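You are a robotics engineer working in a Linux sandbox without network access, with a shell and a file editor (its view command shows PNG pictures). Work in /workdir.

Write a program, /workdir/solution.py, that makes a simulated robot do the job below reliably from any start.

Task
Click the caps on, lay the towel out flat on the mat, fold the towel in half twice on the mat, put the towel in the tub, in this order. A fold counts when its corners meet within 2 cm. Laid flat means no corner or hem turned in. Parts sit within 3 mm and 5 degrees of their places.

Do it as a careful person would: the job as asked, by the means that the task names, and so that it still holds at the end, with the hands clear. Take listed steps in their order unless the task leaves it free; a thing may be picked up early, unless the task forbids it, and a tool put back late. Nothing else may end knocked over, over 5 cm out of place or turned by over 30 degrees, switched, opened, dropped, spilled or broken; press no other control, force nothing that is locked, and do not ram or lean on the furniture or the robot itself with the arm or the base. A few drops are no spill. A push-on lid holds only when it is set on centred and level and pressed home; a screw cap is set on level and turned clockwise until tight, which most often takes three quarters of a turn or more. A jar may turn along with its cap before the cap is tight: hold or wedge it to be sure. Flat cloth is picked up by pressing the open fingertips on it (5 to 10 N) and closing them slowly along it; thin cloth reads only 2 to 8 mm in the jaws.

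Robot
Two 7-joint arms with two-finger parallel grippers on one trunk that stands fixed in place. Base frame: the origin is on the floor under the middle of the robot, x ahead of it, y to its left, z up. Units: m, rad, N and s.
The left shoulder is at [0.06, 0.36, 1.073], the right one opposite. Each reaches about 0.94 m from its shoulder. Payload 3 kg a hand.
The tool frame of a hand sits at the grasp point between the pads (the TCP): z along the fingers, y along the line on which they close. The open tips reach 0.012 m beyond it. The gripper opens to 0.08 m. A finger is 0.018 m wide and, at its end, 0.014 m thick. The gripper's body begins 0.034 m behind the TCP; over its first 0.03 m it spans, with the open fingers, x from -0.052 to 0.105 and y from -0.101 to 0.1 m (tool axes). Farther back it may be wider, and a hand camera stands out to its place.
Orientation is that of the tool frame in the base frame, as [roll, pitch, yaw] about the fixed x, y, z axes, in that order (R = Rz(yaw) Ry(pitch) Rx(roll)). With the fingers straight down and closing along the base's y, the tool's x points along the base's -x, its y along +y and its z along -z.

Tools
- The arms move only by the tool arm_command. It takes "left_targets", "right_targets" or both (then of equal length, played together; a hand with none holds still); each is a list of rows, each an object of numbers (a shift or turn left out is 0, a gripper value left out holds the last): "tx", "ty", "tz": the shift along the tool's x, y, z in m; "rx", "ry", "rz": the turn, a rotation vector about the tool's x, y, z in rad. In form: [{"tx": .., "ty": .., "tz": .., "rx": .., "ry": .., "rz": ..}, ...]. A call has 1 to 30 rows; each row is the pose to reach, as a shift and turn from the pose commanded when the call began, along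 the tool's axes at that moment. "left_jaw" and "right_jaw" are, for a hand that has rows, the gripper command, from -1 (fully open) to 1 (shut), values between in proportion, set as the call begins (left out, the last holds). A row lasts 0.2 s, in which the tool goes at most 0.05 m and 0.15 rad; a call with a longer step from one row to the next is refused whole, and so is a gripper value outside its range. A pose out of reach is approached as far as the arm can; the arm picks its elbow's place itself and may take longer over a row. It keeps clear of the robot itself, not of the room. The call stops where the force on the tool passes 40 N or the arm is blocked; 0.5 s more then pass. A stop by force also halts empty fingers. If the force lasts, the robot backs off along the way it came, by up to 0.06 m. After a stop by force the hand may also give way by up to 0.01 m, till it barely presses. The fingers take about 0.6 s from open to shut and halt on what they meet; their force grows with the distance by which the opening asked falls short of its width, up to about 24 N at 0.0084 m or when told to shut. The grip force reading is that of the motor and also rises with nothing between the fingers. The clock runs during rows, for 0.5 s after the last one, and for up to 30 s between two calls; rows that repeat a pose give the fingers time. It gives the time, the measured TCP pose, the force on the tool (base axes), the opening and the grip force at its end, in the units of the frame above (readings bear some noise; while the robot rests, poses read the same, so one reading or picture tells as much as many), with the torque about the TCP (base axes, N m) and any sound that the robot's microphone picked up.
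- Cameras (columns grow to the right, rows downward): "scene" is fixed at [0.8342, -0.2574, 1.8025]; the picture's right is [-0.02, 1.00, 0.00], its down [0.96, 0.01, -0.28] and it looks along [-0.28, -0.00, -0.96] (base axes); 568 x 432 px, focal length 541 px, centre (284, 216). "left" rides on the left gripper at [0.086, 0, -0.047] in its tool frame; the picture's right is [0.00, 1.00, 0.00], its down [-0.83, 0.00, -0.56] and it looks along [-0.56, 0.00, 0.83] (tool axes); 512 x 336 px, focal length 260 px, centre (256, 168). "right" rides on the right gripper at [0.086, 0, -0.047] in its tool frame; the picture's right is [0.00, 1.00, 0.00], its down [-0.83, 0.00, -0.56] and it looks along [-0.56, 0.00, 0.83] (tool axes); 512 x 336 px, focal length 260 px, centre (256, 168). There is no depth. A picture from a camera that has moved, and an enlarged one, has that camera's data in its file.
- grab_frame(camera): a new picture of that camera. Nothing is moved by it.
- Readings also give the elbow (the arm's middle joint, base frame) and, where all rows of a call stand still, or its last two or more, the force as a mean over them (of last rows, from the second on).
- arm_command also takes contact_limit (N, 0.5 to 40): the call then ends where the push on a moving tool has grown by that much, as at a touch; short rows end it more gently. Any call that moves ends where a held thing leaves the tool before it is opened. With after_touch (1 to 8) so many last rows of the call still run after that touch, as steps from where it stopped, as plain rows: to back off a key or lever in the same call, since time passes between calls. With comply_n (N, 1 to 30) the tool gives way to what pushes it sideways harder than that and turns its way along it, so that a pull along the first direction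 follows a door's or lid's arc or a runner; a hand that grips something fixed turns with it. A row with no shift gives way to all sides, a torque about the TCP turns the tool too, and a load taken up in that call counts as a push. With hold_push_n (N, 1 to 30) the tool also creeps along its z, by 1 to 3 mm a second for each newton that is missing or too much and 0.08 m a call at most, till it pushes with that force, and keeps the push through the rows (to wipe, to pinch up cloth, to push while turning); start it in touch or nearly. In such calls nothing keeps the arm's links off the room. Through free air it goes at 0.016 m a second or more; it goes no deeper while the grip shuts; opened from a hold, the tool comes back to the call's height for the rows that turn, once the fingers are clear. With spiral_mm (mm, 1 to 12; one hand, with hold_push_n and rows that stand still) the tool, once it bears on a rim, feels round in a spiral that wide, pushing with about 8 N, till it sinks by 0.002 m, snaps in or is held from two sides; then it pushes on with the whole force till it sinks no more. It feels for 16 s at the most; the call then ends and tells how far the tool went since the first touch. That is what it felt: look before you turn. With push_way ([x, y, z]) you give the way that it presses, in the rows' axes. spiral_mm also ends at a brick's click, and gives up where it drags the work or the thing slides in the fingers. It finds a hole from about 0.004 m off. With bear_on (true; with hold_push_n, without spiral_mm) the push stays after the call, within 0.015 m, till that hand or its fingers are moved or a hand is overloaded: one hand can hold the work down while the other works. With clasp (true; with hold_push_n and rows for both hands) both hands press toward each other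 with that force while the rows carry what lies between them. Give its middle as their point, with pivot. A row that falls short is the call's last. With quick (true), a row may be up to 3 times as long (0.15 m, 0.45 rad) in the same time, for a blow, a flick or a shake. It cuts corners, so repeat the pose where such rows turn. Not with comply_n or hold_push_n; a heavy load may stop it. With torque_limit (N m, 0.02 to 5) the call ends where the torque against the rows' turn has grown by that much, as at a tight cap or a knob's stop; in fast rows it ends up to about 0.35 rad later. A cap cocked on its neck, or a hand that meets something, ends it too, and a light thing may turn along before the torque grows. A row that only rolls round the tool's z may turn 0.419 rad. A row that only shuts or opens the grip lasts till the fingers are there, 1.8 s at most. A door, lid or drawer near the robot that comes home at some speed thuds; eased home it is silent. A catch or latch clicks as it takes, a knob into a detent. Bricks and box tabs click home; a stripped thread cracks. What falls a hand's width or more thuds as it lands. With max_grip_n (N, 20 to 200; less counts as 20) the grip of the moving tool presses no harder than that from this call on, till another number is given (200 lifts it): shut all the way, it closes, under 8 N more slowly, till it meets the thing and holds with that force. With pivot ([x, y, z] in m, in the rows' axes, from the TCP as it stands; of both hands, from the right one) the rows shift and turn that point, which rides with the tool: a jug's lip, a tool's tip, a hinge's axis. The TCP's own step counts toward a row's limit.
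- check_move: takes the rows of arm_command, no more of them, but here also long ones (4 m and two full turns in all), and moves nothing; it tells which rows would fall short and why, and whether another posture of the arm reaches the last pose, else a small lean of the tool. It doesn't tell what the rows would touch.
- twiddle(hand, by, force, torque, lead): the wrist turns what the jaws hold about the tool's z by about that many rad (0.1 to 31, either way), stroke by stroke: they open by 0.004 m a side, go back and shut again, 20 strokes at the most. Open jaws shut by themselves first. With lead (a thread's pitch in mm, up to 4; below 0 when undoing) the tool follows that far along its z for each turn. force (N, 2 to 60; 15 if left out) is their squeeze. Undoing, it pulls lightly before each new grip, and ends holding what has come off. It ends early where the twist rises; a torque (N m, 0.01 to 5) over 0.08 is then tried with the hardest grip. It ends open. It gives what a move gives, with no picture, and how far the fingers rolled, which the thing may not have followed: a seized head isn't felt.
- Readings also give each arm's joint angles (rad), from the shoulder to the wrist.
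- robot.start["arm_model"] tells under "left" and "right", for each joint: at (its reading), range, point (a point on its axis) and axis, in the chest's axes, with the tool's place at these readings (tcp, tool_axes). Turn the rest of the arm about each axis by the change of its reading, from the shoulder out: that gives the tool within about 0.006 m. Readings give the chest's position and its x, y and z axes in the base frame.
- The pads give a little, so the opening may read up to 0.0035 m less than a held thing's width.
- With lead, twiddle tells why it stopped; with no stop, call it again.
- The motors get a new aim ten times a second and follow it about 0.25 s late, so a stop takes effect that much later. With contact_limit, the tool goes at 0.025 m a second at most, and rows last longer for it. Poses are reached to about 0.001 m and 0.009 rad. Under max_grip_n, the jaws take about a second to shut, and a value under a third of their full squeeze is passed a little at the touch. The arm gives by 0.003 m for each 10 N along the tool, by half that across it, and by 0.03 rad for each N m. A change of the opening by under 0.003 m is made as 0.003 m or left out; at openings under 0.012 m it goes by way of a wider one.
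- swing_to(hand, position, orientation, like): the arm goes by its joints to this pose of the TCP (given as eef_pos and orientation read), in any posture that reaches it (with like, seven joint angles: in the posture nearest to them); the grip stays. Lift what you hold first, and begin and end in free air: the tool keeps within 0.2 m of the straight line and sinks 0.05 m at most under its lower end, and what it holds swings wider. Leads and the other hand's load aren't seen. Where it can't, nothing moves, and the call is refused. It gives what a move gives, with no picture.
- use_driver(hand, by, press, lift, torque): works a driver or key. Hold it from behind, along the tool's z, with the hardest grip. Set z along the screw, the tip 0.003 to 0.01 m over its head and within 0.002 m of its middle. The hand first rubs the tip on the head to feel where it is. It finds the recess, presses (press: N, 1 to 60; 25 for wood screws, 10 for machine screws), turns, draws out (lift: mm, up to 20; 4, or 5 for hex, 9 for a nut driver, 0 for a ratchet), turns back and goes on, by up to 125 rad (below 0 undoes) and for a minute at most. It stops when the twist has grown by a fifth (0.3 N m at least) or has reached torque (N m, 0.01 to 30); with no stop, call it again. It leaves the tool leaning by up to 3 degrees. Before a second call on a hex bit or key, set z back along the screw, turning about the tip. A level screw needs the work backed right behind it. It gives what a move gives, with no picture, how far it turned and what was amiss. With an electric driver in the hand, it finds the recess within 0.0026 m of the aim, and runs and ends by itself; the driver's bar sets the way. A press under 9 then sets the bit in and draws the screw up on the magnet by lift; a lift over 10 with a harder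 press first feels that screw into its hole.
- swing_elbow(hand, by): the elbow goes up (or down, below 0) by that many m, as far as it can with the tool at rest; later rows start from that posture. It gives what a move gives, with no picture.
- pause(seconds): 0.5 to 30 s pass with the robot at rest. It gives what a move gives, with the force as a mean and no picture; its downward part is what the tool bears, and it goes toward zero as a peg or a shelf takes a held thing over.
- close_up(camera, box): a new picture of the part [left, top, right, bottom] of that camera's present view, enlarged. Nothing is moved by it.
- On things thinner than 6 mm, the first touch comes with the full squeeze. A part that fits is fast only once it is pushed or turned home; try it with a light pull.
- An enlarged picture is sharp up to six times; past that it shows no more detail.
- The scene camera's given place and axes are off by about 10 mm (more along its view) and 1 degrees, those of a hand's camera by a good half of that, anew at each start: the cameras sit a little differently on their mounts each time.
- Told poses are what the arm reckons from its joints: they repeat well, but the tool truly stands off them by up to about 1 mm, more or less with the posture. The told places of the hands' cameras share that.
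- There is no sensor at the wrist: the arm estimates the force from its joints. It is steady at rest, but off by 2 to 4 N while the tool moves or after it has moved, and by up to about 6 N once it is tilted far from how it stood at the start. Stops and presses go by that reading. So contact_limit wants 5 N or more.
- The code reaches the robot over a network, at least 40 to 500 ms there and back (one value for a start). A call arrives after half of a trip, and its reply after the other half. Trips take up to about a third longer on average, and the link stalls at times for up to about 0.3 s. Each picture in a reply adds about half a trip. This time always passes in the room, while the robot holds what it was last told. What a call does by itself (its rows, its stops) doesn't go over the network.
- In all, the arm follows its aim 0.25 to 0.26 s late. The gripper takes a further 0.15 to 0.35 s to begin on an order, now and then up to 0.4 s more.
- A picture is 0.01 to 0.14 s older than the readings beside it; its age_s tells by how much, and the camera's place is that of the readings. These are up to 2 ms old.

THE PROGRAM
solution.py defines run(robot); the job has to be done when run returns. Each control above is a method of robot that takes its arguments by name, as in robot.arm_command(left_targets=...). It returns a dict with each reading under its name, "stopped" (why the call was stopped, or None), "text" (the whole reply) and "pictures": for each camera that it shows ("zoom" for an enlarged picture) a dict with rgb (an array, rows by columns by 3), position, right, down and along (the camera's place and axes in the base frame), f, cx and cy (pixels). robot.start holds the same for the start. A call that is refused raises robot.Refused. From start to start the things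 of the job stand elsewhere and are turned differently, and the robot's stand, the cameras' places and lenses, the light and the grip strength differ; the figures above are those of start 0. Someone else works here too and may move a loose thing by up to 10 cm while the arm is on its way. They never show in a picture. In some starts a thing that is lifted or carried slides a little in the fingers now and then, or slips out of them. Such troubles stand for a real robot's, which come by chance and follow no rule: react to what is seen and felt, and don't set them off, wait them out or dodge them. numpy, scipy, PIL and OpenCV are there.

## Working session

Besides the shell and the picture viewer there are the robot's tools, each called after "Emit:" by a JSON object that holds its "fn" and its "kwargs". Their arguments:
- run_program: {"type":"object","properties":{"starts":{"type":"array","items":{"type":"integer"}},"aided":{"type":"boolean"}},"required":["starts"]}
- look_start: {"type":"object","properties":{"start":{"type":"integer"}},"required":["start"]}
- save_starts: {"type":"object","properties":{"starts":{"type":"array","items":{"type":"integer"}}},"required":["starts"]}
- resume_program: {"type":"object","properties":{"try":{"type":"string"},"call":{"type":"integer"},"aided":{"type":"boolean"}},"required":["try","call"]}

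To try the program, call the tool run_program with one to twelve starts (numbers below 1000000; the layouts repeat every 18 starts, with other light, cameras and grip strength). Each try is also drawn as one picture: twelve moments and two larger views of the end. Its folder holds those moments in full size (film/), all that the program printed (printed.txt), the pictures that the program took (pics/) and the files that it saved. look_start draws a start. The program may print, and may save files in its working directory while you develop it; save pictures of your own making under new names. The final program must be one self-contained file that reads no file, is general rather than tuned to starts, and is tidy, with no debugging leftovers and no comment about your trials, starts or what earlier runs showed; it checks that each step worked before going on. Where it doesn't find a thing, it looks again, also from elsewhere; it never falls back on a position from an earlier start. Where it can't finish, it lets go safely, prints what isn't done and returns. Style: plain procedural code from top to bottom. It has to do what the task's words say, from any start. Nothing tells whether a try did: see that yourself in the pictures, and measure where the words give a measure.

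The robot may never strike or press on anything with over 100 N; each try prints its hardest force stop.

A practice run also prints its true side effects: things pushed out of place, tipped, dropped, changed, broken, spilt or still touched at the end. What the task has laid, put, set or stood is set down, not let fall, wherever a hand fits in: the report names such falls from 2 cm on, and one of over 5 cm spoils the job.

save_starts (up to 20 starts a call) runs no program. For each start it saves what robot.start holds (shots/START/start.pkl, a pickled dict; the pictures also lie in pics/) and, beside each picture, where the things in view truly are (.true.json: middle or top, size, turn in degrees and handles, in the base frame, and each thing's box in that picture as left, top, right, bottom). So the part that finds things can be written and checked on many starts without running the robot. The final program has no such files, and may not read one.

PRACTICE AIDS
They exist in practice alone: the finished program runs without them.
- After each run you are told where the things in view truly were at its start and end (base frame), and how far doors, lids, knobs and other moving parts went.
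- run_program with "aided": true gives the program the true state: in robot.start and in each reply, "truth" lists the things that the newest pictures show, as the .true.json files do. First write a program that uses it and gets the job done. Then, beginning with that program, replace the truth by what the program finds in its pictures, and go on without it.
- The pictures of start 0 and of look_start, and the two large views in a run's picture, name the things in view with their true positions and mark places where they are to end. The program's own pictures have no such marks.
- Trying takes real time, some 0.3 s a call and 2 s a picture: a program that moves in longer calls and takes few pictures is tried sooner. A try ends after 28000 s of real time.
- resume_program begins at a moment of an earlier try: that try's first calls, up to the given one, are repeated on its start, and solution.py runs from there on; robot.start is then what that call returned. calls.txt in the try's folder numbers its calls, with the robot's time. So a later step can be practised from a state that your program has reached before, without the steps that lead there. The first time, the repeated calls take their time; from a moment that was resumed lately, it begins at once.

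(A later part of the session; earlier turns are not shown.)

Emit:
{"fn": "run_program", "kwargs": {"starts": [0,1,2,5,6,8,10,11,12,13,14,17], "aided": true}}

```text
start 0: the program ran to its end; ended at 371 s after 206 calls; force stops 3, the hardest at 40 N; side effects: none; picture: runs/093_start0/film.png
truly, at the start (base frame, m): glue manifold middle [0.608, -0.524, 0.763], turned 174.0 degrees; yellow port cap middle [0.719, -0.497, 0.749], turned -79.0 degrees; yellow port cap middle [0.585, -0.6, 0.749], turned -129.0 degrees; yellow port cap middle [0.468, -0.465, 0.749], turned 120.0 degrees; yellow port cap middle [0.453, -0.558, 0.749], turned -37.0 degrees; towel middle [0.77, 0.027, 0.756], its own corners [[0.745, 0.028, 0.741], [0.714, -0.04, 0.756], [0.729, 0.003, 0.777], [0.832, 0.138, 0.741]], 28% lying open; mat top [0.64, -0.255, 0.741], turned -90.0 degrees; tub middle [0.54, 0.07, 0.765], turned -90.0 degrees; burnt screen middle [0.89, -0.095, 0.765], turned -90.0 degrees; new screen middle [0.875, -0.155, 0.765], turned -90.0 degrees; screen retainer middle [0.92, -0.035, 0.745], turned -90.0 degrees
truly, at the end (base frame, m): glue manifold middle [0.608, -0.524, 0.763], turned 174.0 degrees; yellow port cap middle [0.719, -0.497, 0.749], turned -79.0 degrees; yellow port cap middle [0.585, -0.6, 0.749], turned -129.0 degrees; yellow port cap middle [0.468, -0.465, 0.749], turned 120.0 degrees; yellow port cap middle [0.453, -0.558, 0.749], turned -37.0 degrees; towel middle [0.542, 0.068, 0.748], its own corners [[0.481, -0.005, 0.757], [0.475, -0.006, 0.748], [0.469, -0.003, 0.747], [0.465, 0.006, 0.746]], 26% lying open; mat top [0.64, -0.255, 0.741], turned -90.0 degrees; tub top [0.54, 0.07, 0.744], turned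 -90.0 degrees; tub middle [0.54, 0.07, 0.765], turned -90.0 degrees

start 1: the program ran to its end; ended at 330 s after 193 calls; force stops 9, the hardest at 40 N; side effects: none; picture: runs/093_start1/film.png
truly, at the start (base frame, m): glue manifold middle [0.603, -0.413, 0.763], turned -91.0 degrees; yellow port cap middle [0.523, -0.399, 0.749], turned -16.0 degrees; yellow port cap middle [0.415, -0.439, 0.749], turned 48.0 degrees; yellow port cap middle [0.362, -0.449, 0.749], turned -148.0 degrees; yellow port cap middle [0.371, -0.409, 0.749], turned 178.0 degrees; towel middle [0.683, 0.158, 0.756], its own corners [[0.659, 0.152, 0.741], [0.666, 0.093, 0.78], [0.669, 0.089, 0.774], [0.68, 0.276, 0.741]], 28% lying open; mat top [0.54, -0.155, 0.741], turned -90.0 degrees; tub top [0.44, 0.17, 0.744], turned -90.0 degrees; tub middle [0.44, 0.17, 0.765], turned -90.0 degrees; scrap tray middle [0.72, -0.425, 0.755], turned -90.0 degrees; filter bell middle [0.785, -0.295, 0.777], turned -90.0 degrees; black thumb nut middle [0.815, -0.36, 0.749], turned -90.0 degrees; rubber stamp middle [0.49, 0.455, 0.918], turned -90.0 degrees; burnt screen middle [0.79, 0.005, 0.765], turned -90.0 degrees; new screen middle [0.775, -0.055, 0.765], turned -90.0 degrees; test record slip middle [0.375, 0.44, 0.881], its own corners [[0.325, 0.474, 0.88], [0.325, 0.406, 0.881], [0.425, 0.406, 0.88], [0.425, 0.474, 0.88]], 100% lying open
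truly, at the end (base frame, m): glue manifold middle [0.603, -0.413, 0.763], turned -91.0 degrees; yellow port cap middle [0.523, -0.399, 0.749], turned -16.0 degrees; yellow port cap middle [0.415, -0.439, 0.749], turned 48.0 degrees; yellow port cap middle [0.362, -0.449, 0.749], turned -148.0 degrees; yellow port cap middle [0.371, -0.409, 0.749], turned 178.0 degrees; towel middle [0.459, -0.117, 0.746], its own corners [[0.403, -0.185, 0.753], [0.396, -0.189, 0.744], [0.378, -0.185, 0.747], [0.377, -0.168, 0.748]], 27% lying open; mat top [0.54, -0.155, 0.741], turned -90.0 degrees; tub top [0.44, 0.17, 0.744], turned -90.0 degrees; test record slip middle [0.375, 0.44, 0.881], its own corners [[0.325, 0.474, 0.88], [0.325, 0.406, 0.881], [0.425, 0.406, 0.88], [0.425, 0.474, 0.88]], 100% lying open; rubber stamp middle [0.49, 0.455, 0.918], turned -90.0 degrees; tub middle [0.44, 0.17, 0.765], turned -90.0 degrees

start 2: the program ran to its end; ended at 501 s after 297 calls; force stops 3, the hardest at 40 N; side effects: shop towel is still touched; picture: runs/093_start2/film.png
truly, at the start (base frame, m): glue manifold middle [0.472, -0.353, 0.764], turned -76.0 degrees; yellow port cap middle [0.345, -0.493, 0.749], turned -166.0 degrees; yellow port cap middle [0.463, -0.461, 0.749], turned 159.0 degrees; yellow port cap middle [0.516, -0.494, 0.749], turned -116.0 degrees; yellow port cap middle [0.598, -0.404, 0.749], turned 155.0 degrees; towel middle [0.661, 0.234, 0.758], its own corners [[0.644, 0.229, 0.741], [0.655, 0.162, 0.757], [0.633, 0.174, 0.763], [0.666, 0.358, 0.741]], 26% lying open; mat top [0.54, -0.155, 0.741], turned -90.0 degrees; tub top [0.44, 0.17, 0.744], turned -90.0 degrees; tub middle [0.44, 0.17, 0.765], turned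 -90.0 degrees; scrap tray middle [0.72, -0.425, 0.755], turned -90.0 degrees; filter bell middle [0.785, -0.295, 0.777], turned -90.0 degrees
truly, at the end (base frame, m): glue manifold middle [0.472, -0.353, 0.764], turned -76.0 degrees; yellow port cap middle [0.345, -0.493, 0.749], turned -166.0 degrees; yellow port cap middle [0.463, -0.461, 0.749], turned 159.0 degrees; yellow port cap middle [0.516, -0.494, 0.749], turned -116.0 degrees; yellow port cap middle [0.598, -0.404, 0.749], turned 155.0 degrees; towel middle [0.46, -0.143, 0.744], its own corners [[0.399, 0.005, 0.743], [0.391, -0.277, 0.751], [0.391, -0.275, 0.754], [0.394, -0.012, 0.744]], 47% lying open; mat top [0.54, -0.155, 0.741], turned -90.0 degrees; tub top [0.44, 0.17, 0.744], turned -90.0 degrees; new screen middle [0.775, -0.055, 0.765], turned -90.0 degrees; glue filter base middle [0.795, -0.17, 0.803], turned -90.0 degrees; filter bell middle [0.785, -0.295, 0.777], turned -90.0 degrees; burnt screen middle [0.79, 0.005, 0.765], turned -90.0 degrees; tub middle [0.44, 0.17, 0.765], turned -90.0 degrees; scrap tray middle [0.72, -0.425, 0.755], turned -90.0 degrees; black thumb nut middle [0.815, -0.36, 0.749], turned -90.0 degrees

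start 5: the program ran to its end; ended at 375 s after 211 calls; force stops 1, the hardest at 40 N; side effects: none; picture: runs/093_start5/film.png
truly, at the start (base frame, m): glue manifold middle [0.558, -0.52, 0.763], turned 146.0 degrees; yellow port cap middle [0.441, -0.486, 0.749], turned 22.0 degrees; yellow port cap middle [0.448, -0.55, 0.749], turned -56.0 degrees; yellow port cap middle [0.367, -0.464, 0.749], turned -34.0 degrees; yellow port cap middle [0.37, -0.515, 0.749], turned 44.0 degrees; towel middle [0.698, 0.085, 0.755], its own corners [[0.678, 0.092, 0.741], [0.652, 0.017, 0.745], [0.658, 0.039, 0.749], [0.776, 0.183, 0.741]], 29% lying open; mat top [0.54, -0.255, 0.741], turned -90.0 degrees; tub top [0.44, 0.07, 0.744], turned -90.0 degrees; new screen middle [0.775, -0.155, 0.765], turned -90.0 degrees; burnt screen middle [0.79, -0.095, 0.765], turned -90.0 degrees; tub middle [0.44, 0.07, 0.765], turned -90.0 degrees; screen retainer middle [0.82, -0.035, 0.745], turned -90.0 degrees; glue filter base middle [0.795, -0.27, 0.803], turned -90.0 degrees; filter bell middle [0.785, -0.395, 0.777], turned -90.0 degrees
truly, at the end (base frame, m): glue manifold middle [0.558, -0.52, 0.763], turned 146.0 degrees; yellow port cap middle [0.441, -0.486, 0.749], turned 22.0 degrees; yellow port cap middle [0.448, -0.55, 0.749], turned -56.0 degrees; yellow port cap middle [0.367, -0.464, 0.749], turned -34.0 degrees; yellow port cap middle [0.37, -0.515, 0.749], turned 44.0 degrees; towel middle [0.445, 0.069, 0.748], its own corners [[0.391, -0.007, 0.756], [0.39, -0.009, 0.749], [0.369, -0.003, 0.747], [0.366, 0.003, 0.747]], 27% lying open; mat top [0.54, -0.255, 0.741], turned -90.0 degrees; tub top [0.44, 0.07, 0.744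], turned -90.0 degrees; test record slip middle [0.375, 0.34, 0.881], its own corners [[0.325, 0.374, 0.88], [0.325, 0.306, 0.881], [0.425, 0.306, 0.88], [0.425, 0.374, 0.88]], 100% lying open; rubber stamp middle [0.49, 0.355, 0.918], turned -90.0 degrees; test record slip middle [0.379, 0.412, 0.881], its own corners [[0.329, 0.446, 0.88], [0.329, 0.378, 0.88], [0.429, 0.378, 0.88], [0.429, 0.446, 0.88]], 100% lying open; ink pad middle [0.485, 0.455, 0.886], turned -88.0 degrees; bronze bush middle [0.59, 0.435, 0.912], slid to 0.0 (shut 0.0, open 0.01); stem guide block middle [0.59, 0.435, 0.895], turned -96.0 degrees; scrap tray middle [0.72, -0.525, 0.755], turned -90.0 degrees; tub middle [0.44, 0.07, 0.765], turned -90.0 degrees
truly, parts that move: bronze bush slides from 0 (shut) to 10 (open) mm: 0 at the start, 0 to 0 on the way, 0 at the end

start 6: the program ran to its end; ended at 440 s after 231 calls; force stops 8, the hardest at 40 N; side effects: none; picture: runs/093_start6/film.png
truly, at the start (base frame, m): glue manifold middle [0.509, -0.645, 0.763], turned -156.0 degrees; yellow port cap middle [0.399, -0.646, 0.749], turned 127.0 degrees; yellow port cap middle [0.591, -0.726, 0.749], turned -78.0 degrees; yellow port cap middle [0.301, -0.748, 0.749], turned 177.0 degrees; yellow port cap middle [0.512, -0.74, 0.749], turned -138.0 degrees; towel middle [0.624, -0.042, 0.755], its own corners [[0.601, -0.036, 0.741], [0.562, -0.103, 0.748], [0.595, -0.05, 0.765], [0.691, 0.048, 0.741]], 28% lying open; mat top [0.49, -0.405, 0.741], turned -90.0 degrees; tub top [0.39, -0.08, 0.744], turned -90.0 degrees; tub middle [0.39, -0.08, 0.765], turned -90.0 degrees; burnt screen middle [0.74, -0.245, 0.765], turned -90.0 degrees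; screen retainer middle [0.77, -0.185, 0.745], turned -90.0 degrees; new screen middle [0.725, -0.305, 0.765], turned -90.0 degrees; test record slip middle [0.329, 0.262, 0.881], its own corners [[0.279, 0.296, 0.88], [0.279, 0.228, 0.88], [0.379, 0.228, 0.88], [0.379, 0.296, 0.88]], 100% lying open
truly, at the end (base frame, m): glue manifold middle [0.509, -0.645, 0.763], turned -156.0 degrees; yellow port cap middle [0.399, -0.646, 0.749], turned 127.0 degrees; yellow port cap middle [0.591, -0.726, 0.749], turned -78.0 degrees; yellow port cap middle [0.512, -0.74, 0.749], turned -138.0 degrees; towel middle [0.393, -0.085, 0.748], its own corners [[0.323, -0.156, 0.753], [0.322, -0.157, 0.748], [0.321, -0.156, 0.746], [0.323, -0.147, 0.745]], 27% lying open; mat top [0.49, -0.405, 0.741], turned -90.0 degrees; tub top [0.39, -0.08, 0.744], turned -90.0 degrees; rubber stamp middle [0.44, 0.205, 0.918], turned -90.0 degrees; test record slip middle [0.325, 0.19, 0.881], its own corners [[0.275, 0.224, 0.88], [0.275, 0.156, 0.881], [0.375, 0.156, 0.88], [0.375, 0.224, 0.88]], 100% lying open; test record slip middle [0.329, 0.262, 0.881], its own corners [[0.279, 0.296, 0.88], [0.279, 0.228, 0.88], [0.379, 0.228, 0.88], [0.379, 0.296, 0.88]], 100% lying open; scrap tray middle [0.67, -0.675, 0.755], turned -90.0 degrees; filter bell middle [0.735, -0.545, 0.777], turned -90.0 degrees; tub middle [0.39, -0.08, 0.765], turned -90.0 degrees; black thumb nut middle [0.765, -0.61, 0.749], turned -90.0 degrees; glue filter base middle [0.745, -0.42, 0.803], turned -90.0 degrees

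start 8: the program ran to its end; ended at 440 s after 214 calls; force stops 7, the hardest at 40 N; side effects: none; picture: runs/093_start8/film.png
truly, at the start (base frame, m): glue manifold middle [0.451, -0.539, 0.763], turned -9.0 degrees; yellow port cap middle [0.357, -0.612, 0.749], turned 35.0 degrees; yellow port cap middle [0.571, -0.567, 0.749], turned 46.0 degrees; yellow port cap middle [0.414, -0.646, 0.749], turned 119.0 degrees; yellow port cap middle [0.546, -0.642, 0.749], turned 9.0 degrees; towel middle [0.588, -0.02, 0.755], its own corners [[0.57, -0.016, 0.741], [0.535, -0.076, 0.755], [0.553, -0.078, 0.753], [0.633, 0.084, 0.741]], 28% lying open; mat top [0.49, -0.305, 0.741], turned -90.0 degrees; tub top [0.39, 0.02, 0.744], turned -90.0 degrees; tub middle [0.39, 0.02, 0.765], turned -90.0 degrees; rubber stamp middle [0.44, 0.305, 0.918], turned -90.0 degrees; scrap tray middle [0.67, -0.575, 0.755], turned -90.0 degrees; burnt screen middle [0.74, -0.145, 0.765], turned -90.0 degrees; filter bell middle [0.735, -0.445, 0.777], turned -90.0 degrees; new screen middle [0.725, -0.205, 0.765], turned -90.0 degrees; test record slip middle [0.325, 0.29, 0.881], its own corners [[0.275, 0.324, 0.88], [0.275, 0.256, 0.881], [0.375, 0.256, 0.88], [0.375, 0.324, 0.88]], 100% lying open; screen retainer middle [0.77, -0.085, 0.745], turned -90.0 degrees
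truly, at the end (base frame, m): glue manifold middle [0.451, -0.539, 0.763], turned -9.0 degrees; yellow port cap middle [0.357, -0.612, 0.749], turned 35.0 degrees; yellow port cap middle [0.571, -0.567, 0.749], turned 46.0 degrees; yellow port cap middle [0.414, -0.646, 0.749], turned 119.0 degrees; yellow port cap middle [0.546, -0.642, 0.749], turned 9.0 degrees; towel middle [0.461, -0.267, 0.745], its own corners [[0.403, -0.337, 0.747], [0.4, -0.34, 0.744], [0.38, -0.335, 0.743], [0.381, -0.327, 0.742]], 27% lying open; mat top [0.49, -0.305, 0.741], turned -90.0 degrees; tub top [0.39, 0.02, 0.744], turned -90.0 degrees; rubber stamp middle [0.44, 0.305, 0.918], turned -90.0 degrees; test record slip middle [0.325, 0.29, 0.881], its own corners [[0.275, 0.324, 0.88], [0.275, 0.256, 0.881], [0.375, 0.256, 0.88], [0.375, 0.324, 0.88]], 100% lying open; test record slip middle [0.329, 0.362, 0.881], its own corners [[0.279, 0.396, 0.88], [0.279, 0.328, 0.88], [0.379, 0.328, 0.88], [0.379, 0.396, 0.88]], 100% lying open; ink pad middle [0.435, 0.405, 0.886], turned -88.0 degrees; test record slip middle [0.325, 0.434, 0.881], its own corners [[0.275, 0.468, 0.88], [0.275, 0.4, 0.88], [0.375, 0.4, 0.88], [0.375, 0.468, 0.88]], 100% lying open; stem guide block middle [0.54, 0.385, 0.895], turned -96.0 degrees; tub middle [0.39, 0.02, 0.765], turned -90.0 degrees; filter bell middle [0.735, -0.445, 0.777], turned -90.0 degrees

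start 10: the program ran to its end; ended at 420 s after 216 calls; force stops 0; side effects: none; picture: runs/093_start10/film.png
truly, at the start (base frame, m): glue manifold middle [0.615, -0.501, 0.764], turned -143.0 degrees; yellow port cap middle [0.693, -0.644, 0.749], turned -116.0 degrees; yellow port cap middle [0.513, -0.521, 0.749], turned -1.0 degrees; yellow port cap middle [0.472, -0.533, 0.749], turned -5.0 degrees; yellow port cap middle [0.595, -0.611, 0.749], turned 43.0 degrees; towel middle [0.743, -0.022, 0.755], its own corners [[0.722, -0.019, 0.741], [0.71, -0.094, 0.744], [0.711, -0.079, 0.749], [0.802, 0.087, 0.741]], 29% lying open; mat top [0.64, -0.305, 0.741], turned -90.0 degrees; tub top [0.54, 0.02, 0.744], turned -90.0 degrees; tub middle [0.54, 0.02, 0.765], turned -90.0 degrees; test record slip middle [0.475, 0.29, 0.881], its own corners [[0.425, 0.324, 0.88], [0.425, 0.256, 0.881], [0.525, 0.256, 0.88], [0.525, 0.324, 0.88]], 100% lying open
truly, at the end (base frame, m): glue manifold middle [0.615, -0.502, 0.764], turned -144.0 degrees; yellow port cap middle [0.693, -0.644, 0.749], turned -116.0 degrees; yellow port cap middle [0.513, -0.521, 0.749], turned -1.0 degrees; yellow port cap middle [0.472, -0.533, 0.749], turned -5.0 degrees; yellow port cap middle [0.595, -0.611, 0.749], turned 43.0 degrees; towel middle [0.545, 0.017, 0.748], its own corners [[0.484, -0.057, 0.754], [0.481, -0.06, 0.749], [0.478, -0.06, 0.747], [0.476, -0.051, 0.747]], 26% lying open; mat top [0.64, -0.305, 0.741], turned -90.0 degrees; tub top [0.54, 0.02, 0.744], turned -90.0 degrees; test record slip middle [0.475, 0.29, 0.881], its own corners [[0.425, 0.324, 0.88], [0.425, 0.256, 0.881], [0.525, 0.256, 0.88], [0.525, 0.324,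 0.88]], 100% lying open; tub middle [0.54, 0.02, 0.765], turned -90.0 degrees

start 11: the program ran to its end; ended at 320 s after 187 calls; force stops 4, the hardest at 40 N; side effects: none; picture: runs/093_start11/film.png
truly, at the start (base frame, m): glue manifold middle [0.615, -0.455, 0.763], turned 180.0 degrees; yellow port cap middle [0.508, -0.468, 0.749], turned 63.0 degrees; yellow port cap middle [0.428, -0.509, 0.749], turned -159.0 degrees; yellow port cap middle [0.672, -0.406, 0.749], turned -114.0 degrees; yellow port cap middle [0.582, -0.528, 0.749], turned 164.0 degrees; towel middle [0.732, 0.121, 0.756], its own corners [[0.71, 0.115, 0.741], [0.7, 0.067, 0.757], [0.713, 0.048, 0.754], [0.735, 0.238, 0.741]], 28% lying open; mat top [0.59, -0.205, 0.741], turned -90.0 degrees; tub top [0.49, 0.12, 0.744], turned -90.0 degrees; tub middle [0.49, 0.12, 0.765], turned -90.0 degrees; test record slip middle [0.425, 0.39, 0.881], its own corners [[0.375, 0.424, 0.88], [0.375, 0.356, 0.881], [0.475, 0.356, 0.88], [0.475, 0.424, 0.88]], 100% lying open; scrap tray middle [0.77, -0.475, 0.755], turned -90.0 degrees; filter bell middle [0.835, -0.345, 0.777], turned -90.0 degrees
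truly, at the end (base frame, m): glue manifold middle [0.615, -0.455, 0.763], turned 180.0 degrees; yellow port cap middle [0.508, -0.468, 0.749], turned 63.0 degrees; yellow port cap middle [0.428, -0.509, 0.749], turned -159.0 degrees; yellow port cap middle [0.672, -0.406, 0.749], turned -114.0 degrees; yellow port cap middle [0.582, -0.528, 0.749], turned 164.0 degrees; towel middle [0.509, -0.17, 0.745], its own corners [[0.438, -0.223, 0.75], [0.433, -0.225, 0.746], [0.435, -0.251, 0.743], [0.437, -0.244, 0.742]], 29% lying open; mat top [0.59, -0.205, 0.741], turned -90.0 degrees; tub top [0.49, 0.12, 0.744], turned -90.0 degrees; tub middle [0.49, 0.12, 0.765], turned -90.0 degrees

start 12: the program ran to its end; ended at 431 s after 209 calls; force stops 0; side effects: none; picture: runs/093_start12/film.png
truly, at the start (base frame, m): glue manifold middle [0.667, -0.472, 0.764], turned 106.0 degrees; yellow port cap middle [0.513, -0.61, 0.749], turned 20.0 degrees; yellow port cap middle [0.471, -0.577, 0.749], turned -159.0 degrees; yellow port cap middle [0.721, -0.607, 0.749], turned 66.0 degrees; yellow port cap middle [0.465, -0.48, 0.749], turned 127.0 degrees; towel middle [0.771, 0.09, 0.756], its own corners [[0.751, 0.094, 0.741], [0.723, 0.029, 0.75], [0.724, 0.036, 0.754], [0.812, 0.195, 0.741]], 26% lying open; mat top [0.64, -0.255, 0.741], turned -90.0 degrees; tub top [0.54, 0.07, 0.744], turned -90.0 degrees; tub middle [0.54, 0.07, 0.765], turned -90.0 degrees; burnt screen middle [0.89, -0.095, 0.765], turned -90.0 degrees; test record slip middle [0.475, 0.34, 0.881], its own corners [[0.425, 0.374, 0.88], [0.425, 0.306, 0.881], [0.525, 0.306, 0.88], [0.525, 0.374, 0.88]], 100% lying open; new screen middle [0.875, -0.155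, 0.765], turned -90.0 degrees; screen retainer middle [0.92, -0.035, 0.745], turned -90.0 degrees; test record slip middle [0.479, 0.412, 0.881], its own corners [[0.429, 0.446, 0.88], [0.429, 0.378, 0.88], [0.529, 0.378, 0.88], [0.529, 0.446, 0.88]], 100% lying open; scrap tray middle [0.82, -0.525, 0.755], turned -90.0 degrees
truly, at the end (base frame, m): glue manifold middle [0.667, -0.472, 0.764], turned 106.0 degrees; yellow port cap middle [0.513, -0.61, 0.749], turned 20.0 degrees; yellow port cap middle [0.471, -0.577, 0.749], turned -159.0 degrees; yellow port cap middle [0.721, -0.607, 0.749], turned 66.0 degrees; yellow port cap middle [0.465, -0.48, 0.749], turned 127.0 degrees; towel middle [0.548, 0.071, 0.748], its own corners [[0.495, 0.004, 0.764], [0.484, -0.009, 0.748], [0.485, -0.008, 0.746], [0.484, -0.001, 0.745]], 26% lying open; mat top [0.64, -0.255, 0.741], turned -90.0 degrees; tub top [0.54, 0.07, 0.744], turned -90.0 degrees; test record slip middle [0.475, 0.34, 0.881], its own corners [[0.425, 0.374, 0.88], [0.425, 0.306, 0.881], [0.525, 0.306, 0.88], [0.525, 0.374, 0.88]], 100% lying open; test record slip middle [0.479, 0.412, 0.881], its own corners [[0.429, 0.446, 0.88], [0.429, 0.378, 0.88], [0.529, 0.378, 0.88], [0.529, 0.446, 0.88]], 100% lying open; tub middle [0.54, 0.07, 0.765], turned -90.0 degrees

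start 13: the program ran to its end; ended at 374 s after 223 calls; force stops 6, the hardest at 40 N; side effects: none; picture: runs/093_start13/film.png
truly, at the start (base frame, m): glue manifold middle [0.59, -0.35, 0.764], turned -138.0 degrees; yellow port cap middle [0.32, -0.457, 0.749], turned -133.0 degrees; yellow port cap middle [0.409, -0.379, 0.749], turned -95.0 degrees; yellow port cap middle [0.572, -0.497, 0.749], turned -169.0 degrees; yellow port cap middle [0.487, -0.389, 0.749], turned -4.0 degrees; towel middle [0.668, 0.179, 0.756], its own corners [[0.645, 0.176, 0.741], [0.628, 0.117, 0.767], [0.646, 0.11, 0.758], [0.714, 0.3, 0.741]], 31% lying open; mat top [0.54, -0.155, 0.741], turned -90.0 degrees; tub top [0.44, 0.17, 0.744], turned -90.0 degrees; burnt screen middle [0.79, 0.005, 0.765], turned -90.0 degrees; new screen middle [0.775, -0.055, 0.765], turned -90.0 degrees; scrap tray middle [0.72, -0.425, 0.755], turned -90.0 degrees; tub middle [0.44, 0.17, 0.765], turned -90.0 degrees; screen retainer middle [0.82, 0.065, 0.745], turned -90.0 degrees; glue filter base middle [0.795, -0.17, 0.803], turned -90.0 degrees; filter bell middle [0.785, -0.295, 0.777], turned -90.0 degrees
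truly, at the end (base frame, m): glue manifold middle [0.59, -0.35, 0.764], turned -138.0 degrees; yellow port cap middle [0.32, -0.457, 0.749], turned -133.0 degrees; yellow port cap middle [0.409, -0.379, 0.749], turned -95.0 degrees; yellow port cap middle [0.572, -0.497, 0.749], turned -169.0 degrees; yellow port cap middle [0.487, -0.389, 0.749], turned -4.0 degrees; towel middle [0.448, 0.172, 0.748], its own corners [[0.386, 0.1, 0.755], [0.399, 0.109, 0.748], [0.382, 0.094, 0.75], [0.38, 0.103, 0.745]], 26% lying open; mat top [0.54, -0.155, 0.741], turned -90.0 degrees; tub top [0.44, 0.17, 0.744], turned -90.0 degrees; test record slip middle [0.375, 0.44, 0.881], its own corners [[0.325, 0.474, 0.88], [0.325, 0.406, 0.881], [0.425, 0.406, 0.88], [0.425, 0.474, 0.88]], 100% lying open; rubber stamp middle [0.49, 0.455, 0.918], turned -90.0 degrees; scrap tray middle [0.72, -0.425, 0.755], turned -90.0 degrees; tub middle [0.44, 0.17, 0.765], turned -90.0 degrees; press lever middle [0.788, 0.49, 1.164], turned to -0.0 degrees (shut 0.0, open 105.0); filter bell middle [0.785, -0.295, 0.777], turned -90.0 degrees
truly, parts that move: press lever turns from 0 (shut) to 105 (open) degrees: -0 at the start, -0 to -0 on the way, -0 at the end

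start 14: the program ran to its end; ended at 454 s after 218 calls; force stops 3, the hardest at 40 N; side effects: none; picture: runs/093_start14/film.png
truly, at the start (base frame, m): glue manifold middle [0.454, -0.49, 0.763], turned 92.0 degrees; yellow port cap middle [0.579, -0.521, 0.749], turned 92.0 degrees; yellow port cap middle [0.635, -0.436, 0.749], turned -162.0 degrees; yellow port cap middle [0.399, -0.492, 0.749], turned 37.0 degrees; yellow port cap middle [0.587, -0.446, 0.749], turned 100.0 degrees; towel middle [0.733, 0.128, 0.758], its own corners [[0.714, 0.118, 0.741], [0.708, 0.055, 0.756], [0.716, 0.069, 0.768], [0.732, 0.246, 0.741]], 26% lying open; mat top [0.59, -0.205, 0.741], turned -90.0 degrees; tub top [0.49, 0.12, 0.744], turned -90.0 degrees; tub middle [0.49, 0.12, 0.765], turned -90.0 degrees
truly, at the end (base frame, m): glue manifold middle [0.454, -0.49, 0.763], turned 92.0 degrees; yellow port cap middle [0.579, -0.521, 0.749], turned 92.0 degrees; yellow port cap middle [0.635, -0.436, 0.749], turned -162.0 degrees; yellow port cap middle [0.399, -0.492, 0.749], turned 37.0 degrees; yellow port cap middle [0.587, -0.446, 0.749], turned 100.0 degrees; towel middle [0.488, 0.121, 0.748], its own corners [[0.42, 0.061, 0.759], [0.416, 0.061, 0.75], [0.421, 0.037, 0.752], [0.416, 0.054, 0.747]], 27% lying open; mat top [0.59, -0.205, 0.741], turned -90.0 degrees; tub top [0.49, 0.12, 0.744], turned -90.0 degrees; tub middle [0.49, 0.12, 0.765], turned -90.0 degrees; scrap tray middle [0.77, -0.475, 0.755], turned -90.0 degrees

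start 17: the program ran to its end; ended at 378 s after 192 calls; force stops 3, the hardest at 40 N; side effects: none; picture: runs/093_start17/film.png
truly, at the start (base frame, m): glue manifold middle [0.686, -0.446, 0.763], turned -135.0 degrees; yellow port cap middle [0.533, -0.4, 0.749], turned 4.0 degrees; yellow port cap middle [0.457, -0.408, 0.749], turned 148.0 degrees; yellow port cap middle [0.572, -0.359, 0.749], turned -165.0 degrees; yellow port cap middle [0.524, -0.499, 0.749], turned 76.0 degrees; towel middle [0.749, 0.189, 0.756], its own corners [[0.728, 0.186, 0.741], [0.739, 0.105, 0.758], [0.706, 0.155, 0.765], [0.796, 0.308, 0.741]], 28% lying open; mat top [0.64, -0.155, 0.741], turned -90.0 degrees; tub middle [0.54, 0.17, 0.765], turned -90.0 degrees; burnt screen middle [0.89, 0.005, 0.765], turned -90.0 degrees; new screen middle [0.875, -0.055, 0.765], turned -90.0 degrees; screen retainer middle [0.92, 0.065, 0.745], turned -90.0 degrees; glue filter base middle [0.895, -0.17, 0.803], turned -90.0 degrees; filter bell middle [0.885, -0.295, 0.777], turned -90.0 degrees
truly, at the end (base frame, m): glue manifold middle [0.686, -0.446, 0.763], turned -135.0 degrees; yellow port cap middle [0.533, -0.4, 0.749], turned 4.0 degrees; yellow port cap middle [0.457, -0.408, 0.749], turned 148.0 degrees; yellow port cap middle [0.572, -0.359, 0.749], turned -165.0 degrees; yellow port cap middle [0.524, -0.499, 0.749], turned 76.0 degrees; towel middle [0.562, -0.108, 0.748], its own corners [[0.482, -0.162, 0.746], [0.477, -0.162, 0.742], [0.504, -0.196, 0.742], [0.501, -0.173, 0.742]], 28% lying open; mat top [0.64, -0.155, 0.741], turned -90.0 degrees; tub top [0.54, 0.17, 0.744], turned -90.0 degrees; tub middle [0.54, 0.17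, 0.765], turned -90.0 degrees
```

```bash
cd /workdir && python3 dev/brief.py runs/093_* | cut -c1-420; for s in 0 1 5 6 8 10 11 12 13 14 17; do echo == $s; grep -E "true FLAT|FOLD1|hems MAX|hung|laid|FOLD2|PACKET|scooped MAX|TUB MAX|offset2" runs/093_start$s/notes.txt | cut -d']' -f2-; done
```

```text
093_start0 one@19 r2.4 aslant@34 hem@54 c.945/t0 c.981/t0 c1.00/t0 FLAT@114z5,2,2,2 o-0.5 o-0.0 l2.4 r2.4 S(151,295,0.96) b0 b10 l4.1 r2.0 P(150,150,0.95) FOLD214 Sl5.1 Sr10.9 T(152,155,0.93) TUB22 DONE@205
093_start1 one@19 r2.3 aslant@34 hem@53 c.933/t0 c.980/t0 c1.01/t0 FLAT@123z7,3,2,2 o0.6 o0.3 l0.0 r2.5 l2.5 S(150,296,0.96) b0 b10 l4.1 r2.0 P(153,161,0.90) FOLD231 FAILED@193
093_start10 one@22 r2.5 aslant@37 hem@57 c.947/t0 c.980/t0 c1.01/t0 FLAT@117z5,4,3,2 o0.4 o1.0 l2.5 r2.5 S(152,297,0.97) b0 b8 b10 l3.6 r2.2 P(150,151,0.97) FOLD215 Sl5.4 Sr10.4 T(151,153,0.94) TUB12 DONE@215
093_start11 one@19 r3.0 aslant@34 hem@53 c.938/t0 c.999/t0 c1.01/t0 FLAT@119z3,4,2,2 o0.3 o-1.0 l3.6 r2.8 S(151,299,0.97) b0 b10 l4.6 r8.0 P(150,162,0.94) FOLD229 FAILED@187
093_start12 one@19 r10.8 aslant@34 hem@54 c.929/t0 c.978/t0 c1.00/t0 FLAT@117z12,5,2,3 o-1.2 o-0.7 l2.5 r2.5 S(152,298,0.94) b0 b10 l4.3 r4.7 P(147,151,0.96) FOLD220 Sl5.0 Sr10.4 T(150,154,0.95) TUB23 DONE@208
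093_start13 one@22 r2.4 aslant@37 hem@56 c.920/t0 c.966/t0 c1.00/t0 FLAT@121z3,2,12,3 o2.0 o2.1 l2.4 r2.4 S(153,297,0.95) b0 b0 b14 l3.8 r7.0 P(150,150,0.94) FOLD219 Sl5.6 Sr10.9 T(152,153,0.95) TUB22 DONE@222
093_start14 one@22 r2.5 aslant@37 hem@57 c.932/t0 c.994/t0 c1.02/t0 FLAT@125z10,3,11,2 o2.8 o-0.9 l2.5 r2.5 S(152,298,0.97) b0 b11 l3.6 r3.2 P(153,154,0.94) FOLD214 Sl7.9 Sr4.3 T(149,163,0.94) TUB25 DONE@217
093_start17 one@19 r2.5 aslant@34 hem@53 c.933/t0 c.951/t0 c1.01/t0 FLAT@119z2,5,2,2 o0.5 o1.1 l0.0 r2.5 l2.5 S(150,298,0.95) b0 b10 l2.2 r2.5 l2.9 P(160,167,0.87) FOLD243 FAILED@192
093_start2 one@22 tips@40 bared@50 hem@71 c.709/t18 hem@105 c.882/t24 U24 c.915/t0 NOSTROKE hem@170 c.972/t0 c1.00/t0 c1.00/t0 FLAT@232z4,2,4,3 o1.1 o0.7 l2.5 r12.3 S(152,298,0.94) b0 b8 b9 l0.0 r2.1 l2.5 l2.3 cap
093_start5 one@22 r2.5 aslant@37 hem@56 c.937/t0 c.993/t0 c1.01/t0 FLAT@116z5,2,2,2 o1.3 o0.6 l2.5 r2.5 S(152,297,0.95) b0 b9 l5.0 r10.1 P(149,155,0.93) FOLD213 Sl5.9 Sr3.1 T(152,167,0.90) TUB28 DONE@210
093_start6 one@22 r2.2 aslant@37 hem@56 c.925/t0 c.989/t0 c1.00/t0 FLAT@128z2,4,2,2 o0.1 o0.2 l2.2 r0.0 r2.2 S(152,296,0.97) b0 b0 b12 l4.8 r1.9 P(148,153,0.95) FOLD212 Sl6.3 Sr5.9 T(150,151,0.96) TUB12 DONE@230
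093_start8 one@19 r2.8 aslant@35 hem@55 c.934/t0 c.948/t0 c.977/t0 c.988/t0 FLAT@144z2,2,2,3 o1.0 o-0.1 l0.0 r2.5 l2.5 S(153,296,0.94) b0 b13 l4.7 r5.6 P(151,162,0.90) FOLD224 FAILED@214
== 0
 true FLAT (-160,-139,5) (136,-143,2) (130,153,2) (-163,149,2) open 1.0
 hung MAX292 -200,-148,31 -190,-148,32 -192,144,31 -201,141,29
 laid MAX295 -151,-147,7 -147,-146,2 -151,148,2 -154,146,3
 FOLD1 MAX295 -151,-147,7 -147,-146,2 -151,148,2 -154,146,3
 hems MAX295 -151,-147,7 -147,-146,2 -151,148,2 -154,146,3
 hems MAX294 -149,-145,8 -147,-146,2 -151,148,2 -153,141,3
 offset2 -6.4 -6.3
 hung MAX23 -143,-146,26 -143,-141,22 -141,-129,21 -143,-123,31
 laid MAX14 -148,-31,12 -150,-34,5 -144,-32,3 -151,-21,2
 PACKET 0.15 0.15 0.952
 FOLD2 MAX14 -147,-31,12 -149,-34,5 -144,-32,3 -151,-21,2
 scooped MAX15 -145,-32,13 -146,-34,5 -145,-32,4 -150,-21,3
 hung MAX29 -153,176,21 -164,182,17 -168,197,16 -172,198,24
 laid MAX23 -158,249,17 -165,248,8 -171,251,7 -175,260,6
 TUB MAX22 -159,249,17 -165,248,8 -171,251,7 -175,260,6
== 1
 true FLAT (-166,-142,7) (130,-154,3) (132,142,2) (-163,148,2) open 0.99
 hung MAX294 -197,-148,33 -184,-148,34 -190,146,30 -193,145,29
 laid MAX297 -154,-147,8 -150,-148,2 -150,149,2 -153,147,2
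 FOLD1 MAX297 -153,-147,8 -150,-148,2 -150,149,2 -153,147,2
 hems MAX297 -153,-147,8 -150,-148,2 -150,149,2 -153,147,2
 hems MAX296 -149,-144,8 -150,-148,2 -150,148,2 -152,143,3
 offset2 -6.2 -7.9
 hung MAX30 -134,-147,25 -140,-139,20 -151,-125,19 -154,-124,28
 laid MAX32 -135,-29,13 -144,-34,4 -162,-30,7 -163,-13,8
 PACKET 0.1535 0.1616 0.8959
 FOLD2 MAX31 -137,-30,13 -144,-34,4 -162,-30,7 -163,-13,8
== 5
 true FLAT (-157,-141,5) (141,-135,2) (135,157,2) (-159,151,2) open 0.99
 hung MAX296 -192,-149,32 -180,-147,34 -189,147,34 -191,147,33
 laid MAX298 -153,-149,7 -149,-149,2 -149,147,2 -152,149,3
 FOLD1 MAX298 -153,-149,7 -149,-149,2 -149,147,2 -152,149,3
 hems MAX298 -153,-149,7 -149,-149,2 -149,147,2 -152,149,3
 hems MAX296 -150,-145,9 -149,-149,2 -149,147,2 -151,144,3
 offset2 -7.0 -6.7
 hung MAX19 -130,-144,23 -129,-135,20 -139,-127,20 -135,-126,22
 laid MAX13 -133,-34,11 -134,-35,4 -142,-29,4 -141,-27,2
 PACKET 0.1492 0.1557 0.9297
 FOLD2 MAX13 -132,-33,11 -132,-34,4 -141,-28,4 -140,-26,2
 scooped MAX16 -131,-35,13 -132,-36,4 -141,-29,4 -140,-26,2
 hung MAX39 -139,172,23 -146,182,16 -164,199,16 -167,199,20
 laid MAX29 -148,249,17 -150,246,9 -171,252,7 -174,258,7
 TUB MAX28 -149,248,16 -150,246,9 -171,252,7 -174,258,7
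== 6
 true FLAT (-160,-137,2) (135,-146,4) (138,153,2) (-157,151,2) open 0.99
 hung MAX293 -140,-119,32 -131,-118,35 -143,174,31 -150,172,35
 laid MAX296 -103,-118,4 -98,-119,2 -102,177,2 -101,177,4
 FOLD1 MAX296 -103,-118,5 -98,-119,2 -101,177,2 -101,177,4
 hems MAX296 -103,-118,5 -98,-119,2 -101,177,2 -101,177,4
 hems MAX296 -102,-116,5 -98,-119,2 -101,177,2 -101,175,4
 hems MAX296 -102,-114,5 -98,-119,2 -101,177,2 -102,173,4
 offset2 -7.3 -8.3
 hung MAX42 -106,-140,48 -104,-124,39 -99,-124,30 -94,-100,38
 laid MAX13 -97,-34,10 -103,-31,4 -99,-31,3 -94,-23,2
 PACKET 0.1489 0.1532 0.952
 FOLD2 MAX12 -98,-33,9 -103,-31,4 -99,-31,3 -94,-23,2
 scooped MAX18 -99,-40,6 -103,-39,2 -99,-34,3 -94,-23,2
 hung MAX20 -166,165,22 -164,181,18 -168,182,15 -162,185,21
 laid MAX12 -167,249,13 -168,249,8 -169,249,6 -168,258,5
 TUB MAX12 -167,249,13 -168,248,8 -169,249,6 -167,258,5
== 8
 true FLAT (-168,-135,2) (128,-147,2) (128,152,2) (-166,144,3) open 0.98
 hung MAX295 -144,-149,33 -138,-150,36 -136,145,29 -153,144,31
 laid MAX294 -101,-148,15 -94,-141,2 -100,146,2 -102,146,4
 FOLD1 MAX294 -101,-148,16 -94,-141,2 -100,146,2 -102,146,4
 hems MAX294 -101,-148,16 -94,-141,2 -100,146,2 -102,146,4
 hems MAX291 -98,-145,14 -94,-141,2 -100,146,2 -101,142,4
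 offset2 -8.1 -10.5
 hung MAX36 -78,-155,28 -77,-141,20 -99,-132,19 -100,-126,28
 laid MAX26 -83,-29,8 -89,-33,4 -108,-28,3 -108,-21,2
 PACKET 0.1513 0.1624 0.8961
 FOLD2 MAX24 -86,-31,7 -89,-34,4 -109,-29,3 -108,-21,2
== 10
 true FLAT (-153,-109,5) (140,-111,4) (139,188,3) (-159,178,2) open 0.98
 hung MAX296 -196,-149,31 -180,-146,34 -184,147,31 -186,146,32
 laid MAX296 -151,-148,16 -146,-141,2 -150,148,2 -152,147,3
 FOLD1 MAX296 -152,-148,15 -146,-141,2 -150,148,2 -152,147,3
 hems MAX296 -152,-148,15 -146,-141,2 -150,148,2 -152,147,3
 hems MAX294 -149,-146,11 -148,-146,2 -150,148,2 -150,143,4
 hems MAX296 -147,-146,8 -148,-148,2 -150,148,2 -150,142,4
 offset2 -6.5 -7.0
 hung MAX27 -151,-160,34 -144,-138,27 -141,-138,21 -139,-136,33
 laid MAX15 -149,-31,7 -152,-34,2 -147,-30,2 -149,-19,2
 PACKET 0.15 0.151 0.9691
 FOLD2 MAX15 -149,-30,8 -151,-33,2 -147,-29,2 -149,-18,2
 scooped MAX20 -144,-38,8 -147,-38,2 -145,-35,2 -149,-19,2
 hung MAX17 -156,179,23 -158,192,19 -164,192,15 -162,195,21
 laid MAX13 -154,250,14 -157,246,9 -160,246,7 -163,255,6
 TUB MAX12 -156,248,14 -159,245,9 -162,245,7 -164,254,7
== 11
 true FLAT (-139,-148,3) (157,-130,4) (142,166,2) (-153,147,2) open 1.0
 hung MAX298 -195,-148,30 -176,-145,34 -195,150,31 -196,148,29
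 laid MAX300 -153,-150,8 -151,-148,2 -154,150,5 -155,148,5
 FOLD1 MAX300 -153,-150,8 -151,-148,2 -154,150,5 -155,148,5
 hems MAX300 -153,-150,8 -151,-148,2 -154,150,5 -155,148,5
 hems MAX298 -150,-146,10 -151,-148,2 -154,150,5 -154,142,6
 offset2 -7.0 -8.1
 hung MAX51 -139,-152,36 -144,-141,31 -140,-112,3 -135,-113,6
 laid MAX30 -151,-17,14 -157,-19,6 -156,-45,3 -153,-38,2
 PACKET 0.1504 0.1621 0.9366
 FOLD2 MAX29 -152,-17,10 -157,-19,6 -155,-45,3 -153,-38,2
== 12
 true FLAT (-154,-128,12) (142,-135,5) (137,156,2) (-157,160,3) open 0.98
 hung MAX292 -201,-127,33 -186,-130,32 -195,159,31 -205,162,33
 laid MAX297 -150,-128,14 -148,-132,2 -150,161,2 -152,165,3
 FOLD1 MAX297 -150,-128,14 -148,-132,2 -150,161,2 -152,165,3
 hems MAX297 -150,-128,14 -148,-132,2 -150,161,2 -152,165,3
 hems MAX293 -145,-124,15 -148,-132,2 -150,161,2 -150,161,4
 offset2 -8.7 -7.9
 hung MAX45 -136,-148,32 -140,-126,20 -142,-105,20 -139,-104,23
 laid MAX20 -141,-25,20 -151,-33,4 -148,-29,3 -148,-24,2
 PACKET 0.147 0.151 0.9594
 FOLD2 MAX20 -142,-24,20 -151,-32,4 -148,-29,3 -148,-24,2
 scooped MAX19 -142,-28,20 -151,-35,4 -148,-31,3 -148,-24,2
 hung MAX38 -138,152,34 -157,179,18 -159,180,17 -157,183,20
 laid MAX24 -143,260,24 -154,246,8 -154,247,6 -155,254,5
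 TUB MAX23 -144,259,24 -155,246,8 -154,247,6 -155,254,5
== 13
 true FLAT (-161,-123,3) (134,-131,2) (130,162,12) (-161,168,3) open 1.0
 hung MAX294 -200,-148,34 -161,-137,44 -180,135,32 -202,146,33
 laid MAX298 -150,-150,2 -113,-136,2 -151,140,2 -152,148,4
 FOLD1 MAX297 -139,-153,5 -112,-136,2 -151,140,2 -153,144,5
 hems MAX297 -139,-153,5 -112,-136,2 -151,140,2 -153,144,5
 hems MAX290 -138,-150,8 -112,-136,2 -151,140,2 -151,139,5
 hems MAX283 -137,-143,8 -112,-136,2 -151,140,2 -150,133,5
 offset2 -10.6 -17.8
 hung MAX31 -142,-156,27 -130,-134,32 -147,-137,22 -140,-125,25
 laid MAX19 -148,-34,14 -136,-22,5 -150,-31,5 -148,-23,2
 PACKET 0.1501 0.1505 0.944
 FOLD2 MAX19 -149,-32,13 -136,-20,5 -150,-30,5 -148,-21,2
 scooped MAX20 -148,-39,13 -136,-26,5 -150,-36,4 -148,-22,2
 hung MAX27 -156,165,24 -149,190,30 -166,178,20 -166,190,22
 laid MAX22 -156,256,14 -143,265,8 -160,250,10 -162,259,5
 TUB MAX22 -155,256,15 -142,265,8 -159,250,10 -161,259,5
== 14
 true FLAT (-148,-145,10) (147,-146,3) (139,147,11) (-154,146,2) open 1.0
 hung MAX291 -200,-148,30 -180,-148,33 -172,138,36 -194,143,31
 laid MAX295 -153,-148,12 -150,-148,2 -149,145,2 -153,147,3
 FOLD1 MAX295 -153,-148,12 -150,-148,2 -149,145,2 -152,147,2
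 hems MAX295 -153,-148,12 -150,-148,2 -149,145,2 -152,147,2
 hems MAX293 -150,-142,14 -150,-148,2 -149,145,2 -151,142,3
 offset2 -6.6 -7.2
 hung MAX39 -141,-161,38 -142,-149,34 -148,-141,30 -148,-122,36
 laid MAX14 -142,-21,16 -145,-20,8 -145,-32,10 -144,-20,2
 PACKET 0.1536 0.1549 0.9362
 FOLD2 MAX14 -141,-19,16 -144,-19,8 -144,-31,10 -144,-19,2
 scooped MAX15 -142,-16,17 -145,-17,8 -144,-30,10 -144,-19,2
 hung MAX28 -168,174,40 -171,188,35 -163,179,12 -170,193,25
 laid MAX26 -171,270,19 -174,268,9 -170,244,12 -175,261,7
 TUB MAX25 -170,266,19 -174,266,10 -169,242,12 -174,259,7
== 17
 true FLAT (-154,-138,2) (141,-151,5) (145,145,2) (-149,152,2) open 1.0
 hung MAX295 -201,-147,32 -186,-143,32 -205,148,45 -216,144,40
 laid MAX299 -151,-147,4 -150,-143,2 -140,152,2 -147,149,2
 FOLD1 MAX297 -150,-145,4 -150,-143,2 -140,152,2 -141,151,3
 hems MAX297 -150,-145,4 -150,-143,2 -140,152,2 -141,151,3
 hems MAX295 -148,-142,4 -150,-143,2 -140,152,2 -143,145,3
 offset2 -7.5 -5.9
 hung MAX55 -150,-147,48 -156,-129,45 -131,-114,8 -129,-118,22
 laid MAX43 -156,-7,7 -163,-7,2 -136,-41,2 -139,-17,2
 PACKET 0.16 0.167 0.8684
 FOLD2 MAX43 -158,-7,6 -163,-7,2 -136,-41,2 -139,-18,2
```

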